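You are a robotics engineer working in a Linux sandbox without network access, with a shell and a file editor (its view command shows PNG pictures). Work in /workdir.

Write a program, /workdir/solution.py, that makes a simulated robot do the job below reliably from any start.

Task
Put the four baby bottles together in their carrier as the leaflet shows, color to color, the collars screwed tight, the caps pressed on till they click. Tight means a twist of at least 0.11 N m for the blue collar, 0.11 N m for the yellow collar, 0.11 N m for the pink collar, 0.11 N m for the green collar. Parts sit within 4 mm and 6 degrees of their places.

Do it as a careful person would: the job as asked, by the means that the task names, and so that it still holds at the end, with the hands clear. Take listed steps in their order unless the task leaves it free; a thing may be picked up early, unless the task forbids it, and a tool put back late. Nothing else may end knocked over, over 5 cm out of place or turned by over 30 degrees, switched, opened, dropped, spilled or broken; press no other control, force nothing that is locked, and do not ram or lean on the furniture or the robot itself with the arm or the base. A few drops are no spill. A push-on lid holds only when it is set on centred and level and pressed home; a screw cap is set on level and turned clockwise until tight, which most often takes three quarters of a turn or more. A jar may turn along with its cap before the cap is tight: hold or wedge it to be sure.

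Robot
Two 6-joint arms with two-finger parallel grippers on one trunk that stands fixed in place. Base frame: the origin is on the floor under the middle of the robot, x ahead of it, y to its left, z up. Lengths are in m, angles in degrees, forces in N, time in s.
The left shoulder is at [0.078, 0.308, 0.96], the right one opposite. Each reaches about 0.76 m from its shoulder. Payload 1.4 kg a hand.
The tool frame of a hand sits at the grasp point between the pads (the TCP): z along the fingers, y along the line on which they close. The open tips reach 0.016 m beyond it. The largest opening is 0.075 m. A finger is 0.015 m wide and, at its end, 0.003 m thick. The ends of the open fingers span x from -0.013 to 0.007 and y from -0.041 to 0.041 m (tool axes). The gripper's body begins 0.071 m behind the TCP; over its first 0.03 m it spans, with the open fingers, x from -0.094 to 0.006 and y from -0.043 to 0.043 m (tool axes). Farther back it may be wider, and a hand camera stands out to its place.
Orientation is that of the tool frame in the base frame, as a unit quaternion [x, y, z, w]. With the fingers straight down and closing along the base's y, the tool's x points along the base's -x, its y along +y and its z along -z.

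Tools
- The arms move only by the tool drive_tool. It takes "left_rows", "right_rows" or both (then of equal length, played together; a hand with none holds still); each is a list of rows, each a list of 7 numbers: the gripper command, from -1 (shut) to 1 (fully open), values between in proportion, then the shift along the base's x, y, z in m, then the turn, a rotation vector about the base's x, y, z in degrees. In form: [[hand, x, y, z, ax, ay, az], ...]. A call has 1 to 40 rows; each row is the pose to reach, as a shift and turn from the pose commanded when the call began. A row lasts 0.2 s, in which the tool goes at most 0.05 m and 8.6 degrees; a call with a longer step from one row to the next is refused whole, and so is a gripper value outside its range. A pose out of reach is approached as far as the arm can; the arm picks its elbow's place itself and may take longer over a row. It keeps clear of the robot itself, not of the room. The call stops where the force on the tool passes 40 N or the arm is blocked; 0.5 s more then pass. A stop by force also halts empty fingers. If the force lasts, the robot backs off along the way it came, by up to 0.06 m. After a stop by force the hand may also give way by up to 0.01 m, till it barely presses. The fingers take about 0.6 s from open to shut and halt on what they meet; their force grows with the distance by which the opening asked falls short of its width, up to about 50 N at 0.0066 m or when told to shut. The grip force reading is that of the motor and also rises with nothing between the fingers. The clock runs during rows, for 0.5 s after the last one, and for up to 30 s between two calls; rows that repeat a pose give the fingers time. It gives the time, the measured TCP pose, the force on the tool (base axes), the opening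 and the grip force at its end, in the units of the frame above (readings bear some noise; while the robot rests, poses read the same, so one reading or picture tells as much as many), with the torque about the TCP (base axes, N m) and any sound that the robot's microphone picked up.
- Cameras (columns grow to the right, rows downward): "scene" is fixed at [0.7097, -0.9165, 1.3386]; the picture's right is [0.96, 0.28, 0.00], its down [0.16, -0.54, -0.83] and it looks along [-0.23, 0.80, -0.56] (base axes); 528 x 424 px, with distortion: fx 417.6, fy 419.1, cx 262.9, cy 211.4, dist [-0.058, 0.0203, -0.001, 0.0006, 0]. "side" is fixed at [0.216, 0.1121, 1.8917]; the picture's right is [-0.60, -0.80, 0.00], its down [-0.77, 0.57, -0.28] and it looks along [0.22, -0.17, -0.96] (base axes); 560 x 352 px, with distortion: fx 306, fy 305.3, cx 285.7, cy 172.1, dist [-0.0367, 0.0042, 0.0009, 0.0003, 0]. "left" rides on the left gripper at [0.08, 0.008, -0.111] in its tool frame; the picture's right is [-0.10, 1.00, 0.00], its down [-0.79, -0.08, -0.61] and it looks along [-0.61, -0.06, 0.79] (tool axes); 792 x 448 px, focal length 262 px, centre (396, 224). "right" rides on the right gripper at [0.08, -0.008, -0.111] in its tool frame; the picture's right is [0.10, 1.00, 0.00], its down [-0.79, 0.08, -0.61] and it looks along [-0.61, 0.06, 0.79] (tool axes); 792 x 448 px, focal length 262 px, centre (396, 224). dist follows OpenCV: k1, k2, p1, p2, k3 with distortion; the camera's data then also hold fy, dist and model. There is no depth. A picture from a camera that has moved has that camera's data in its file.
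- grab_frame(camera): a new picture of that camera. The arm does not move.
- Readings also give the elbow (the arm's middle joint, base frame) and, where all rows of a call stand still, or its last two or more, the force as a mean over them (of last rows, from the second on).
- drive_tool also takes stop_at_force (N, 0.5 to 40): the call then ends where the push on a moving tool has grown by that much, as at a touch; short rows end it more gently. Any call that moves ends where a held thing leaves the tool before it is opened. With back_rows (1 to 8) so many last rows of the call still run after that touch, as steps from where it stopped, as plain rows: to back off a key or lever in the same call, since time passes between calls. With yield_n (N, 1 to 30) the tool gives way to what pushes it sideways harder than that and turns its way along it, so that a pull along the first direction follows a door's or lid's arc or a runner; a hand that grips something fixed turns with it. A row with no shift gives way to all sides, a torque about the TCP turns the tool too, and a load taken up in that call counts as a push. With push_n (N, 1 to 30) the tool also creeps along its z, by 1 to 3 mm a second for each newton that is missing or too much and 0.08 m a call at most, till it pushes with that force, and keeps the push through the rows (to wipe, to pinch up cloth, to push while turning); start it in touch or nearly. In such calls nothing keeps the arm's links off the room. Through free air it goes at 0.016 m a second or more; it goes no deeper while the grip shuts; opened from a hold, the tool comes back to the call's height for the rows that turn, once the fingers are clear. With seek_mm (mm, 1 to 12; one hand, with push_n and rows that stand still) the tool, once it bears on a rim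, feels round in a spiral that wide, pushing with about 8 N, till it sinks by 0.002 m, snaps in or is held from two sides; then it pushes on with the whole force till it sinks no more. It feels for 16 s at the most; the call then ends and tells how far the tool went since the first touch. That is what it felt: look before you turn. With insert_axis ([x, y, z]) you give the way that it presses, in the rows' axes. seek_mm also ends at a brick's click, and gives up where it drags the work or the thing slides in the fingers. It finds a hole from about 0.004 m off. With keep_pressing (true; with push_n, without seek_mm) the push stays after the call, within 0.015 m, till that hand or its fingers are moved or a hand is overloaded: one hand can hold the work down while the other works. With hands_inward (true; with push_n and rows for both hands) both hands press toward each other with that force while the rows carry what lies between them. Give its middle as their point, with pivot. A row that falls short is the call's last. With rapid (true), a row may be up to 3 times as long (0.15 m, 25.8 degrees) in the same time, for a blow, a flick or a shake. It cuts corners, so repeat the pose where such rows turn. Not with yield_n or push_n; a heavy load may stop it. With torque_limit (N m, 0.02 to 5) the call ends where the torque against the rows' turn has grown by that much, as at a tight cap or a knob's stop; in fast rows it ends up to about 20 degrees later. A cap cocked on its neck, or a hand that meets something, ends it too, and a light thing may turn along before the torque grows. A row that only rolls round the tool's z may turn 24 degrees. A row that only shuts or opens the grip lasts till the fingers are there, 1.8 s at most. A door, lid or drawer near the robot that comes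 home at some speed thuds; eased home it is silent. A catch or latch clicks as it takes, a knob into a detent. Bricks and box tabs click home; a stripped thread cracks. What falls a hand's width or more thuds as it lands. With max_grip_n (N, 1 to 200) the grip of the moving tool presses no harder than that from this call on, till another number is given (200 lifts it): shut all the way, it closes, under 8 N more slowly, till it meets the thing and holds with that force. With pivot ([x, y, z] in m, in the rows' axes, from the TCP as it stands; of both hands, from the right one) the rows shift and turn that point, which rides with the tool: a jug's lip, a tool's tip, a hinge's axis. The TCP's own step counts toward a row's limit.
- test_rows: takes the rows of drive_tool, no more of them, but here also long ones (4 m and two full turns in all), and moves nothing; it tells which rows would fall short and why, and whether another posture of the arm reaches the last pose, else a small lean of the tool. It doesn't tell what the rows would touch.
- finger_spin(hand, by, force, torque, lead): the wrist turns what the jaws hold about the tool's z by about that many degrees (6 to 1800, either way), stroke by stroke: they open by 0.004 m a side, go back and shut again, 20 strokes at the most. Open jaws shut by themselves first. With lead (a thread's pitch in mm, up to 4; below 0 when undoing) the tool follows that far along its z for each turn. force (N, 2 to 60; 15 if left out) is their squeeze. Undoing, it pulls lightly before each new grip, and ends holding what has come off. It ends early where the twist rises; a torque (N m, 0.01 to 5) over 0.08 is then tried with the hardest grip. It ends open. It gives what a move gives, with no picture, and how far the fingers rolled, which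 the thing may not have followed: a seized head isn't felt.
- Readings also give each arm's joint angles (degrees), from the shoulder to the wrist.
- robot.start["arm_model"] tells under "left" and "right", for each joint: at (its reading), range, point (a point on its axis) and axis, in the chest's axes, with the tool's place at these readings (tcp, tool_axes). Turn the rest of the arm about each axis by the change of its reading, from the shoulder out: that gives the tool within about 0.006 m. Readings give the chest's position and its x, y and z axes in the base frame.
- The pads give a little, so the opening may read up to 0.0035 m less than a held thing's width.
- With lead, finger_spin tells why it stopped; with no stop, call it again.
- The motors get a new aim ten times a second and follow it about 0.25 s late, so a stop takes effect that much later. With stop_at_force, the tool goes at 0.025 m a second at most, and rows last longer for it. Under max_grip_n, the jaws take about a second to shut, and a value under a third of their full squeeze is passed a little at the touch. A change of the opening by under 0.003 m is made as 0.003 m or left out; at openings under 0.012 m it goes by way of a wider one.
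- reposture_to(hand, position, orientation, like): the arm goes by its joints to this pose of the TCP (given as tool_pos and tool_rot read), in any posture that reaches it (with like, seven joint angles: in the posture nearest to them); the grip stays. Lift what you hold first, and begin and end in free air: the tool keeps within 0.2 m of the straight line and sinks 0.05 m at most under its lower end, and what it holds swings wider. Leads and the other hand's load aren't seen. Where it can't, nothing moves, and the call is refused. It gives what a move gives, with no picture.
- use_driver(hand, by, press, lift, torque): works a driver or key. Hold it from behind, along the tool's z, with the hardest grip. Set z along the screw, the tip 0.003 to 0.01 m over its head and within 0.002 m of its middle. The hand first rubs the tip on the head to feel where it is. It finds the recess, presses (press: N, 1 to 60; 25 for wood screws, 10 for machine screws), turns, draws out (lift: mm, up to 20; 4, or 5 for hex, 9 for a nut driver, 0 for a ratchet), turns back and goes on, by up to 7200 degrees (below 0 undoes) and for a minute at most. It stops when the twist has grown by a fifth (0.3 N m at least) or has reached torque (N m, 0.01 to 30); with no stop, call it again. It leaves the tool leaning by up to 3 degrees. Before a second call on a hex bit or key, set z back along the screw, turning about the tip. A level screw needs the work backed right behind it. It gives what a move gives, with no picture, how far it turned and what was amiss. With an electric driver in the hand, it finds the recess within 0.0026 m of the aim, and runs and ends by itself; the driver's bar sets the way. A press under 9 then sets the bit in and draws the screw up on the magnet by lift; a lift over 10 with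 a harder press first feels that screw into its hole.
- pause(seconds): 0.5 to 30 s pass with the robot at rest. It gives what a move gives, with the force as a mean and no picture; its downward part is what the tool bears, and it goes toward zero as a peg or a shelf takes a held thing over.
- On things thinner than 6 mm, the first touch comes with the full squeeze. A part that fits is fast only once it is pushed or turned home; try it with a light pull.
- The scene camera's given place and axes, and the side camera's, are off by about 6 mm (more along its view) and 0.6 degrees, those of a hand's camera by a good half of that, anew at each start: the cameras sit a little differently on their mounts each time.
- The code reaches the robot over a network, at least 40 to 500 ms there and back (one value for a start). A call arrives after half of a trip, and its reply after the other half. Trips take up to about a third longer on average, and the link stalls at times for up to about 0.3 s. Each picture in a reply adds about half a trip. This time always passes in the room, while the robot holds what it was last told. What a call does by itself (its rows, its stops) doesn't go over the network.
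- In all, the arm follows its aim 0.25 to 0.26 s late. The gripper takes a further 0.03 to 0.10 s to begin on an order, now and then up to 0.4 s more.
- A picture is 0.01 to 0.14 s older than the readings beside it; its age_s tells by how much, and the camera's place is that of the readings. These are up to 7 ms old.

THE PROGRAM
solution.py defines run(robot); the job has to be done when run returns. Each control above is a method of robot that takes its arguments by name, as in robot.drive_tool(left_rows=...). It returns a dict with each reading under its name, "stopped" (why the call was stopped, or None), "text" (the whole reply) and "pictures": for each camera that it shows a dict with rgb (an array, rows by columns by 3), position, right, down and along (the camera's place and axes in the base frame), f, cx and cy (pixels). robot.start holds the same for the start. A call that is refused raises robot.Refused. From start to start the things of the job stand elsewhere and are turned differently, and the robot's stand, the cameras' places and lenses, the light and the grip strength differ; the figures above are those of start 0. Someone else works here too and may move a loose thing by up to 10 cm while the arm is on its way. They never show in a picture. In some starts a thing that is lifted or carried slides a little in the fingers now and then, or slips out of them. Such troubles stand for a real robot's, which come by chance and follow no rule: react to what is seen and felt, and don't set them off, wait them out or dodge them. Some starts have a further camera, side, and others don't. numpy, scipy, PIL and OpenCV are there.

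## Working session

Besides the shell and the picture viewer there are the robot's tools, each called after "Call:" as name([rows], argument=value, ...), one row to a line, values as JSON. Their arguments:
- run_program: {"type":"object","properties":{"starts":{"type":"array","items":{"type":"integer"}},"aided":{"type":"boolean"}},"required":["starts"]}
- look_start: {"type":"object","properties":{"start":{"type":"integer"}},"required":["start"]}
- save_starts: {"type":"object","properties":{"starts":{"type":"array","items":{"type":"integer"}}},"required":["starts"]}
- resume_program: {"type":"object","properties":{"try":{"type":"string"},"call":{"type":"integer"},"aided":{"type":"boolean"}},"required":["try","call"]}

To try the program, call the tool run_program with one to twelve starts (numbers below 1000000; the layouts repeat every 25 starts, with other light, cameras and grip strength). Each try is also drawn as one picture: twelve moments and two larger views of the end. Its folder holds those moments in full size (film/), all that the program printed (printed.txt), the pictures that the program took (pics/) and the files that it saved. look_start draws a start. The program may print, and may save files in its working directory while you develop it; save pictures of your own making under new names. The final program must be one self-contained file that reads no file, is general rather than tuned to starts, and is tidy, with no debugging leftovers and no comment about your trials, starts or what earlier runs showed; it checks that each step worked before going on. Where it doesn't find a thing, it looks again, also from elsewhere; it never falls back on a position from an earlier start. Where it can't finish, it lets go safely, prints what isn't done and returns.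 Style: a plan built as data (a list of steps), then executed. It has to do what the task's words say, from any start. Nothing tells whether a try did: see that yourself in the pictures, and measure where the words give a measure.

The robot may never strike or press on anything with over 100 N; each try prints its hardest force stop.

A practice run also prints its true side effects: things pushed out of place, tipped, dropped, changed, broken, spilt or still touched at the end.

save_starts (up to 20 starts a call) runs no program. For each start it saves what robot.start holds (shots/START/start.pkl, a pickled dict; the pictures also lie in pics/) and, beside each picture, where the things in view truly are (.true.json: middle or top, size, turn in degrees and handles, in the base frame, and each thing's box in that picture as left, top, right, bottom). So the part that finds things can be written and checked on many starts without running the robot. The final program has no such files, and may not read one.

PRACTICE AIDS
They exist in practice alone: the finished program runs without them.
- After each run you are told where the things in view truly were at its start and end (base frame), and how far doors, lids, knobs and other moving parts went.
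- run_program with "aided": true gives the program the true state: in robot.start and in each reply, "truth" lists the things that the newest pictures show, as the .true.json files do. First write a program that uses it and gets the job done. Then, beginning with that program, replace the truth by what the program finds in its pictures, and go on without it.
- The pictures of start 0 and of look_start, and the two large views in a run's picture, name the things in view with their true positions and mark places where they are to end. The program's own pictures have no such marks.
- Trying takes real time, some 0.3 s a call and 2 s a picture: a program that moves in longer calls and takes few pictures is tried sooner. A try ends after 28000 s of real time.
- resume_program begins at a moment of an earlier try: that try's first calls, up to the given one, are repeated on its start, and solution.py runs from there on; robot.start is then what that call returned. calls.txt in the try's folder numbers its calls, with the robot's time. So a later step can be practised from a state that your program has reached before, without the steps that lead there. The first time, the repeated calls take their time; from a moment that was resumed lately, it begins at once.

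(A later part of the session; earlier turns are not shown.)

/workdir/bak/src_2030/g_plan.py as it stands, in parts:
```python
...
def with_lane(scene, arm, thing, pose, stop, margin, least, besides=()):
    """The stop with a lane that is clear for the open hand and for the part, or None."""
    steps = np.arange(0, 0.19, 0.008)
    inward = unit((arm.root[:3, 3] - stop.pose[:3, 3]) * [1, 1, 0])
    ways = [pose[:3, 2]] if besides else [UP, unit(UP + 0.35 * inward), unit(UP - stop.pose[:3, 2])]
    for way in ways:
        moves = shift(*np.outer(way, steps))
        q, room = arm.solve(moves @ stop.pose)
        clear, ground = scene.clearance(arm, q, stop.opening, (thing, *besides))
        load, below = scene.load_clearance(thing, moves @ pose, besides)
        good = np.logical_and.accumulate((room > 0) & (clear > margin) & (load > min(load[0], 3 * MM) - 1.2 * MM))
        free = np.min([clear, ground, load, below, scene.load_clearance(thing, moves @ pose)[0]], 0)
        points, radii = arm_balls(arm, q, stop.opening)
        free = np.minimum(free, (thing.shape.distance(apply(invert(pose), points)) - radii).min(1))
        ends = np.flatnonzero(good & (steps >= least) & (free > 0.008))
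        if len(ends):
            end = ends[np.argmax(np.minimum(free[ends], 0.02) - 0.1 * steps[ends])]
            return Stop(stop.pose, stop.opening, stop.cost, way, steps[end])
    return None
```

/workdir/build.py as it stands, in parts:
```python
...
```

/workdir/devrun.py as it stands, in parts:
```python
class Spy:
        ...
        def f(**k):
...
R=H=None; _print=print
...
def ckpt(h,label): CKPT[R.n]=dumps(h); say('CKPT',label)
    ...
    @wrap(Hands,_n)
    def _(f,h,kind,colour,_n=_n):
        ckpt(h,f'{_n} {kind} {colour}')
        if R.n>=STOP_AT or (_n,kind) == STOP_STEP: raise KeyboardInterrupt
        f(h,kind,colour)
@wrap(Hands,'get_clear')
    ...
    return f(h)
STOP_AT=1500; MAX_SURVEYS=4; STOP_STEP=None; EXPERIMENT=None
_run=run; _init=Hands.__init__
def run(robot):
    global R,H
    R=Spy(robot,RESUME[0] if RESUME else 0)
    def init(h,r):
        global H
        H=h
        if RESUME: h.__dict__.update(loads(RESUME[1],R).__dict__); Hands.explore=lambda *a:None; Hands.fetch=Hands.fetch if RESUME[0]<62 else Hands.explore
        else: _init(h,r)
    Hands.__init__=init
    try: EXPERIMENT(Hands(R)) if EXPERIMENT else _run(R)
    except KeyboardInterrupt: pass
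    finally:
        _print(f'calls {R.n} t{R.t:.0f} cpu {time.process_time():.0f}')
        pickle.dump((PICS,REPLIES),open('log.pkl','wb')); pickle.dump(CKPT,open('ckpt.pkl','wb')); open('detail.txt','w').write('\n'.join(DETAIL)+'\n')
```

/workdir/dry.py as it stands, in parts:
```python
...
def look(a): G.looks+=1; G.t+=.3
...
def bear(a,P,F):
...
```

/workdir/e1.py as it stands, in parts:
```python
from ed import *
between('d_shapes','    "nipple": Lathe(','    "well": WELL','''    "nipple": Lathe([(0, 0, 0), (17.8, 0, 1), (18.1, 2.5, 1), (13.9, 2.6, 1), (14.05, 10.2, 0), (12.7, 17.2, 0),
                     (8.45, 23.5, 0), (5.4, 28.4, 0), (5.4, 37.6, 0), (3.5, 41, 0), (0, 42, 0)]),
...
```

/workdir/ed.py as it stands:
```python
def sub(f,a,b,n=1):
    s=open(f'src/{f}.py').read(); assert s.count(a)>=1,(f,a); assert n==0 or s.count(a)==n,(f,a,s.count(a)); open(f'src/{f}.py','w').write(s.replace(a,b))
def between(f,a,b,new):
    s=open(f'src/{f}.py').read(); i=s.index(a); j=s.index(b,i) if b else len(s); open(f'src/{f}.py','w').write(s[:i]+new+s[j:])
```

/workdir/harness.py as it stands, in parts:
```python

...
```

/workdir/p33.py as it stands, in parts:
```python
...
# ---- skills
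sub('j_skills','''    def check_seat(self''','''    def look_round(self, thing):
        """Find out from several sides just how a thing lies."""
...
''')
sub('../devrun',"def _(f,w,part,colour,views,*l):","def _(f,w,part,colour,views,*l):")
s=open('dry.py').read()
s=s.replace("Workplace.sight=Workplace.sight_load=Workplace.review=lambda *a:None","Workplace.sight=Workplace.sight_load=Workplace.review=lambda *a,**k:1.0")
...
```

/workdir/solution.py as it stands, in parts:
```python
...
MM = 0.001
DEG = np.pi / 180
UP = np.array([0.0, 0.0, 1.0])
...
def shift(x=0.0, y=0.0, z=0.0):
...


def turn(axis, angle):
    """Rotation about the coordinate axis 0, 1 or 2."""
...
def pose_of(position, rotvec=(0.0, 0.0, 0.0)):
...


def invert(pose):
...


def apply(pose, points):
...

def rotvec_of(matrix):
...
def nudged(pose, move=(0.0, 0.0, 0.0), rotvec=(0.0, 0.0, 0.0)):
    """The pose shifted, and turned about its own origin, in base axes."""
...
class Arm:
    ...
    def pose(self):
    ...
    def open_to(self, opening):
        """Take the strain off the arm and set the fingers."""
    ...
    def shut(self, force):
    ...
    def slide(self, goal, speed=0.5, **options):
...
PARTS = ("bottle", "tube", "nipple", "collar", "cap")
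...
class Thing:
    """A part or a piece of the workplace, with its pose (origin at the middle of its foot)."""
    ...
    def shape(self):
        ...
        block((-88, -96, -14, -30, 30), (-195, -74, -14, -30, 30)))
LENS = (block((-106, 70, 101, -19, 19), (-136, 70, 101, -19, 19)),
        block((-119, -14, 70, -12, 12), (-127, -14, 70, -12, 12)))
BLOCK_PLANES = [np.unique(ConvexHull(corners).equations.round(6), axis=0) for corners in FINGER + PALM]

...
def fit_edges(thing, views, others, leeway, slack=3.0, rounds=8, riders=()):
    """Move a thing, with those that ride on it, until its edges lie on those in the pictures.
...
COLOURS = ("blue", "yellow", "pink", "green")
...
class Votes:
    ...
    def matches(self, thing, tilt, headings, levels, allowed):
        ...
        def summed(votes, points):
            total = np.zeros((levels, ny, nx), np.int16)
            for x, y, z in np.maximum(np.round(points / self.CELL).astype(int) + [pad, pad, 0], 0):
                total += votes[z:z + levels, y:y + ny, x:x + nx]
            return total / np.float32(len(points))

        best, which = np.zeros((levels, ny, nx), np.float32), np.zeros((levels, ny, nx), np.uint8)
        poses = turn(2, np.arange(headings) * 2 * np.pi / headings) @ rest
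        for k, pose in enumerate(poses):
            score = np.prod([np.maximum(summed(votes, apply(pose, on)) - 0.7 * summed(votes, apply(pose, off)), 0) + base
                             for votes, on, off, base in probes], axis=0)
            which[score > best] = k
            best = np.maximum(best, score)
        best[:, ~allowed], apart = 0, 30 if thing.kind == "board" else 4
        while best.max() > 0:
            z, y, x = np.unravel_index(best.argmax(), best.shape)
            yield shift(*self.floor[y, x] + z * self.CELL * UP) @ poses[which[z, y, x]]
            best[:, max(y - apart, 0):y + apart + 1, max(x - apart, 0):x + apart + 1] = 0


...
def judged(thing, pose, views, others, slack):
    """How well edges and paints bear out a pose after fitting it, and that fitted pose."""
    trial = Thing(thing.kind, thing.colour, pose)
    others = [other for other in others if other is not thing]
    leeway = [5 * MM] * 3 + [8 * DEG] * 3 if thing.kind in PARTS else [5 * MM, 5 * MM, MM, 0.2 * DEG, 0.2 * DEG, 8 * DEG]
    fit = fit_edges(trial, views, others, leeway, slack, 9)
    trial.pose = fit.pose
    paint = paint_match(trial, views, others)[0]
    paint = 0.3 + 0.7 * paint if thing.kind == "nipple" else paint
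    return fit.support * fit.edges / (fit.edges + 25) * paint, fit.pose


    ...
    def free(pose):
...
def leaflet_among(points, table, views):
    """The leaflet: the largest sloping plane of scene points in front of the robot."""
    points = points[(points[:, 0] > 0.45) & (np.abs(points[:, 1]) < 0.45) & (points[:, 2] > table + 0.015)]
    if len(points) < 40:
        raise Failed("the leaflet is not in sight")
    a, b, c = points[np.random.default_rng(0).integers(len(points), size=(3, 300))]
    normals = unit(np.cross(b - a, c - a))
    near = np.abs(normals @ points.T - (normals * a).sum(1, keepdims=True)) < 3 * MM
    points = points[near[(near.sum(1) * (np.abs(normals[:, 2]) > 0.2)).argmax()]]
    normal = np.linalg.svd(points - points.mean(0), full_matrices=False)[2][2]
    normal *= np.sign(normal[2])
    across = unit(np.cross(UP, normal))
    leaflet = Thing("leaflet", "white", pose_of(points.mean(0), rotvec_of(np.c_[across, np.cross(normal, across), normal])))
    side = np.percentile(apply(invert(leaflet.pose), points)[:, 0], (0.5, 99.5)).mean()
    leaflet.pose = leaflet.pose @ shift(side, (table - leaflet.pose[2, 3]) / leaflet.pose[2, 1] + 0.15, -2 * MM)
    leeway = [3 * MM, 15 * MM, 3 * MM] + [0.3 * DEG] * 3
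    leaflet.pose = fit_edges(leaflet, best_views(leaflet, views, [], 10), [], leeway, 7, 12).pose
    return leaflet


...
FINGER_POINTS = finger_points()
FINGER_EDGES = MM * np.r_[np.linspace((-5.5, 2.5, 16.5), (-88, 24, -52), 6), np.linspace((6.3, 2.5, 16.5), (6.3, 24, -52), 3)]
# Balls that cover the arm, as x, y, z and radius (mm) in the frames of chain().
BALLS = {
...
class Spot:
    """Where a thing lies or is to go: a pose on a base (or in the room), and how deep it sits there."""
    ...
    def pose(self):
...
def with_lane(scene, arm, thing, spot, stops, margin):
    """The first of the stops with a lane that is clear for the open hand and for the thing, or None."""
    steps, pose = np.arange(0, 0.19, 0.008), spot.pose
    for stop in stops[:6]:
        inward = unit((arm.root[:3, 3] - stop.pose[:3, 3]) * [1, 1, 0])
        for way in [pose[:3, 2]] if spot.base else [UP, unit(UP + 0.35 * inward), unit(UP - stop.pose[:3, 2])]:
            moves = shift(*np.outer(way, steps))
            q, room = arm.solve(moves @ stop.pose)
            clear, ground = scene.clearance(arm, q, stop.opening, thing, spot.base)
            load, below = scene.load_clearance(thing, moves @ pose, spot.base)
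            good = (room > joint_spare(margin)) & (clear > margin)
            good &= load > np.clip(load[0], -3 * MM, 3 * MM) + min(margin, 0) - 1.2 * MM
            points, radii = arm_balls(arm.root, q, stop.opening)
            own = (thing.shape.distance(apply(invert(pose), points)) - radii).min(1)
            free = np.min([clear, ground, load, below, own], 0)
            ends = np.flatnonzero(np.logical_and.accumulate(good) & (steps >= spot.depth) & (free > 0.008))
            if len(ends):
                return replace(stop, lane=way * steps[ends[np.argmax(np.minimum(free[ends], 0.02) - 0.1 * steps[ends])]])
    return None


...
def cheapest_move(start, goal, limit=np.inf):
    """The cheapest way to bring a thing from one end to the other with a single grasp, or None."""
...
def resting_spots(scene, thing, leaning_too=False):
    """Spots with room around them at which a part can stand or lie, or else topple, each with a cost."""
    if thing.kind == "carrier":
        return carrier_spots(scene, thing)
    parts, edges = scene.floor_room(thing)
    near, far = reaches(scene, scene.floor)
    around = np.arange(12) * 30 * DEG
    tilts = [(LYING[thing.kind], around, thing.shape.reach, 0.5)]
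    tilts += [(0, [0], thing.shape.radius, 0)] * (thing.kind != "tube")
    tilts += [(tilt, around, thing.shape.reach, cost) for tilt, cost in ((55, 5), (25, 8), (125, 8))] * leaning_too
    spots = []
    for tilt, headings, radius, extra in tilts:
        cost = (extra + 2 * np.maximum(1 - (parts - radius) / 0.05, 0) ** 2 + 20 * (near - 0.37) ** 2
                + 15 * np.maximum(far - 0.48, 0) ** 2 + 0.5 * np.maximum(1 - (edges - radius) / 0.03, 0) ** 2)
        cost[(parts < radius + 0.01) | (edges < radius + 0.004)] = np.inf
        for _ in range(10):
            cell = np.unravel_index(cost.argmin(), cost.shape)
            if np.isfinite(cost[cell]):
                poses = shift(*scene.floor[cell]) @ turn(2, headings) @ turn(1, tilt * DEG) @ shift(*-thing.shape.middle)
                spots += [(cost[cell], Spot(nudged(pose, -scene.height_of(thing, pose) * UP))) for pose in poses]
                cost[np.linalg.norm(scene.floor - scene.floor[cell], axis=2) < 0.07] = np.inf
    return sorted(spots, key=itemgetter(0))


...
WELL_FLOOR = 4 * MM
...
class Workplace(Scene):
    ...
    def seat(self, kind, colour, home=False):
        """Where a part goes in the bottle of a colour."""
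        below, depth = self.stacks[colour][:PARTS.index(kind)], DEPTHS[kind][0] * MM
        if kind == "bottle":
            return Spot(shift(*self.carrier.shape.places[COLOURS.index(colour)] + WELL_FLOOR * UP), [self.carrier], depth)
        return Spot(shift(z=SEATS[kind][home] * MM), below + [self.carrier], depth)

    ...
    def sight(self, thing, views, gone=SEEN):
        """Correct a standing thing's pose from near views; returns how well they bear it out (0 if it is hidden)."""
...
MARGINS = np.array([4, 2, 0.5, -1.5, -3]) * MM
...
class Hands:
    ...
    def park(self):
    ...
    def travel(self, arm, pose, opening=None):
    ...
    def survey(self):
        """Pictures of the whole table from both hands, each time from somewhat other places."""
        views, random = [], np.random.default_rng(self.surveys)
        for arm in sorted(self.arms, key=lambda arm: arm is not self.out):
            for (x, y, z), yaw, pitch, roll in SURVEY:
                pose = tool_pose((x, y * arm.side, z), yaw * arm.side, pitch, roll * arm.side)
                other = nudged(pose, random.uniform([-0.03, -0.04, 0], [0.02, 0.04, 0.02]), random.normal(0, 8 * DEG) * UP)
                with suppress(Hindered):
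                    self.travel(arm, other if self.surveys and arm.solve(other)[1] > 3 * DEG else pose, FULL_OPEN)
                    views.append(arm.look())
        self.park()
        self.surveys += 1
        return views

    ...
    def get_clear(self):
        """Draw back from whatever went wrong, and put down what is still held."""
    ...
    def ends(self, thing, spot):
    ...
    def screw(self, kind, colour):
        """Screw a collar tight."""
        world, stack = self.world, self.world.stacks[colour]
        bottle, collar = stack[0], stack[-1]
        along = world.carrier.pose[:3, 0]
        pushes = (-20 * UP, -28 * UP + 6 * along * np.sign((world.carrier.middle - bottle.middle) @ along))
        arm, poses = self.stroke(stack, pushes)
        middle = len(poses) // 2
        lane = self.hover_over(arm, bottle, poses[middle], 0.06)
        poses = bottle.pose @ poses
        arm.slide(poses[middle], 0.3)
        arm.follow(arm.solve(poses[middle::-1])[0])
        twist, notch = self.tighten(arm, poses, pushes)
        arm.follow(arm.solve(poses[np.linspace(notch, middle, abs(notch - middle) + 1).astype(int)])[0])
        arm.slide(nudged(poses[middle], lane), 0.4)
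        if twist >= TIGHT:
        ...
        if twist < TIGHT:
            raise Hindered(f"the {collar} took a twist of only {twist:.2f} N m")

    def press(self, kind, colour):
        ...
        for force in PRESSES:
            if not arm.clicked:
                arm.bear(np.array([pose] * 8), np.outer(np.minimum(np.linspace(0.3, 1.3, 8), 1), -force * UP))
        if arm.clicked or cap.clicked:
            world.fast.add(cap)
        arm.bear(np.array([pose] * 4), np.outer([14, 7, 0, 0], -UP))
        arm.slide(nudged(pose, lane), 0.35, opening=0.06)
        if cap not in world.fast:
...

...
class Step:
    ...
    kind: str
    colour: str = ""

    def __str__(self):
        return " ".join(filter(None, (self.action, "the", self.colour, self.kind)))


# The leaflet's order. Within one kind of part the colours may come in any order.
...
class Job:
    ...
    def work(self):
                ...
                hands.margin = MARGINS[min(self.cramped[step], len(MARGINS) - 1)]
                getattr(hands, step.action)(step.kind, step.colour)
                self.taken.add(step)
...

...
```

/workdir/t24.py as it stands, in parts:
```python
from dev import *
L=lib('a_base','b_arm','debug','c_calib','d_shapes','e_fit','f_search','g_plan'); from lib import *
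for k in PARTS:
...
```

```bash
cd /workdir && cat > p34.py <<'EOF'
from ed import *
between('d_shapes','LENS = (','BLOCK_PLANES','')
sub('f_search','''            score = np.prod([np.maximum(summed(votes, apply(pose, on)) - 0.7 * summed(votes, apply(pose, off)), 0) + base
                             for votes, on, off, base in probes], axis=0)
''','''            score = np.prod([(summed(votes, apply(pose, on)) - 0.7 * summed(votes, apply(pose, off))).clip(0) + base
                             for votes, on, off, base in probes], axis=0)
''')
sub('f_search','''    leeway = [5 * MM] * 3 + [8 * DEG] * 3 if thing.kind in PARTS else [5 * MM, 5 * MM, MM, 0.2 * DEG, 0.2 * DEG, 8 * DEG]
    fit = fit_edges(trial, views, others, leeway, slack, 9)
''','''    rise, tilt = (5 * MM, 8 * DEG) if thing.kind in PARTS else (1 * MM, 0.2 * DEG)
    fit = fit_edges(trial, views, others, [5 * MM, 5 * MM, rise, tilt, tilt, 8 * DEG], slack, 9)
''')
sub('f_search','''    leaflet = Thing("leaflet", "white", pose_of(points.mean(0), rotvec_of(np.c_[across, np.cross(normal, across), normal])))
''','''    axes = np.c_[across, np.cross(normal, across), normal]
    leaflet = Thing("leaflet", "white", pose_of(points.mean(0), rotvec_of(axes)))
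''')
sub('g_plan','''np.linspace((-5.5, 2.5, 16.5), (-88, 24, -52), 6), np.linspace''','''np.linspace((-5.5, 2.5, 16.5), (-88, 24, -52), 6),
                          np.linspace''')
sub('h_moves','''                return replace(stop, lane=way * steps[ends[np.argmax(np.minimum(free[ends], 0.02) - 0.1 * steps[ends])]])
''','''                end = ends[np.argmax(np.minimum(free[ends], 0.02) - 0.1 * steps[ends])]
                return replace(stop, lane=way * steps[end])
''')
sub('h_moves','''        for _ in range(10):
            cell''','''        turns = turn(2, headings) @ turn(1, tilt * DEG) @ shift(*-thing.shape.middle)
        for _ in range(10):
            cell''')
sub('h_moves','''poses = shift(*scene.floor[cell]) @ turn(2, headings) @ turn(1, tilt * DEG) @ shift(*-thing.shape.middle)''','''poses = shift(*scene.floor[cell]) @ turns''')
sub('i_world','''            return Spot(shift(*self.carrier.shape.places[COLOURS.index(colour)] + WELL_FLOOR * UP), [self.carrier], depth)
''','''            well = self.carrier.shape.places[COLOURS.index(colour)]
            return Spot(shift(*well + WELL_FLOOR * UP), [self.carrier], depth)
''')
sub('j_skills','''                other = nudged(pose, random.uniform([-0.03, -0.04, 0], [0.02, 0.04, 0.02]), random.normal(0, 8 * DEG) * UP)
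''','''                aside = random.uniform([-0.03, -0.04, 0], [0.02, 0.04, 0.02])
                other = nudged(pose, aside, random.normal(0, 8 * DEG) * UP)
''')
for n in ('explore','fetch','inspect'): sub('j_skills',f'def {n}(self, kind, colour):',f'def {n}(self):')
sub('j_skills','''f"the {collar} took a twist''','''f"the {kind} took a twist''')
sub('j_skills','''            if not arm.clicked:
                arm.bear(np.array([pose] * 8), np.outer(np.minimum(np.linspace(0.3, 1.3, 8), 1), -force * UP))
        if arm.clicked or cap.clicked:
            world.fast.add(cap)
''','''            arm.bear(np.array([pose] * 8), np.outer(np.minimum(np.linspace(0.3, 1.3, 8), 1), -force * UP))
            if arm.clicked or cap.clicked:
                world.fast.add(cap)
                break
''')
sub('k_run','''    colour: str = ""

''','''    colour: str = ""

    def take(self, hands):
        getattr(hands, self.action)(*(self.kind, self.colour) if self.colour else ())

''')
sub('k_run','''getattr(hands, step.action)(step.kind, step.colour)''','''step.take(hands)''')
sub('../devrun','''    def _(f,h,kind,colour,_n=_n):
        ckpt(h,f'{_n} {kind} {colour}')
        if R.n>=STOP_AT or (_n,kind) == STOP_STEP: raise KeyboardInterrupt
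        f(h,kind,colour)''','''    def _(f,h,*a,_n=_n):
        ckpt(h,' '.join((_n,*a)))
        if R.n>=STOP_AT or (_n,*a[:1]) == STOP_STEP: raise KeyboardInterrupt
        f(h,*a)''')
sub('../devrun','''else _run(R)
''','''else (_run(R),AFTER and AFTER(H))
''')
sub('../devrun','EXPERIMENT=None','EXPERIMENT=AFTER=None')
open('exppull.py','w').write('''
def AFTER(h):
    w=h.world; h.margin=MARGINS[1]
    def tz(c,k): return [round(t['centre'][2]*1e3) for t in R.truth if k in t['name'].split()[-1] and c in t['name']]
    caps=[(c,s[4]) for c,s in w.stacks.items() if len(s)==5]
    for c,cap in [x for x in caps if x[1].clicked][:2]+[x for x in caps if not x[1].clicked][:1]:
        try:
            spot=w.seat('cap',c,True); spot.depth=0.03; e=h.ends(cap,spot); m=cheapest_move(e,e)
            if not m: continue
            a=m.arm; hold=invert(m.stop.pose)@spot.pose
            h.travel(a,m.stop.hover,m.stop.opening); w.sight(w.stacks[c][0],[a.look()]); z0=tz(c,'bottle'),tz(c,'cap')
            p=spot.pose@invert(hold); a.slide(p,.2); a.shut(12); a.slide(nudged(p,.012*UP),.15); a.look(); z1=tz(c,'bottle'),tz(c,'cap')
            a.slide(p,.12,learn=False); a.open_to(m.stop.opening); a.slide(m.stop.hover,.4)
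            _print('PULL',c,'at release' if cap.clicked else 'pressed',z0,z1)
        except Failed as e: _print('PULL failed',e); h.get_clear()
    h.park()
''')
EOF
python p34.py && awk 'length>120{print FILENAME":"FNR": "length}' src/[a-k]_*.py; export OMP_NUM_THREADS=1; python dry.py 2 5; python build.py dev:exppull MAX_SURVEYS=7 && python -c "import ast;ast.parse(open('solution.py').read())"; tail -5 solution.py
```

```text
L0 cpu12 t1164 calls427 looks143:  [ carL0.6 ->0.36,-0.06 t0] botL0.2/30° !!put yellow bottle: no grasp brings bottl!! botL1.9/68° botL0.1 [ botL5.9/142° ->0.33,0.50 t90] botL1.2/52° tubL0.7/45° tubL0.6/38° tubL2.3/60° tubL2.9/-67°/w36 nipR0.0 nipR0.0 nipR0.0 nipR0.3/38° colR0.1 SR246/0 colR0.0 SR240/0 colR0.3/38° SL240/0 colR0.1 SL234/0 capR0.0 capR0.8/45° capR0.0 capR0.1/23° !!All four bottles are put together.!!
L3 cpu18 t1210 calls451 looks151:  [ carR0.8/27° ->0.44,0.03 t0] botL1.8/75° [ botL4.6/135° ->0.33,0.59 t90] botL1.1/52° botL0.0 botL0.0 tubL0.9/60° tubL1.4/75° [ tubL2.9/120°/w36 ->0.32,0.15 t82] tubL1.4/75° [ tubL6.2/-90°/w36 ->0.47,0.35 t82] tubL0.5/38° nipR0.0 nipR0.1 nipR0.2/30° nipR0.5/45° colR0.1 SR234/0 colR0.1 SR234/8 colR0.6/38° SL234/8 colR0.5/45° SL234/8 capR0.0 capR0.4/38° capR0.6/30° capR0.7/52° !!All four bottles are put together.!!
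            a.slide(p,.12,learn=False); a.open_to(m.stop.opening); a.slide(m.stop.hover,.4)
            _print('PULL',c,'at release' if cap.clicked else 'pressed',z0,z1)
        except Failed as e: _print('PULL failed',e); h.get_clear()
    h.park()
MAX_SURVEYS=7
```

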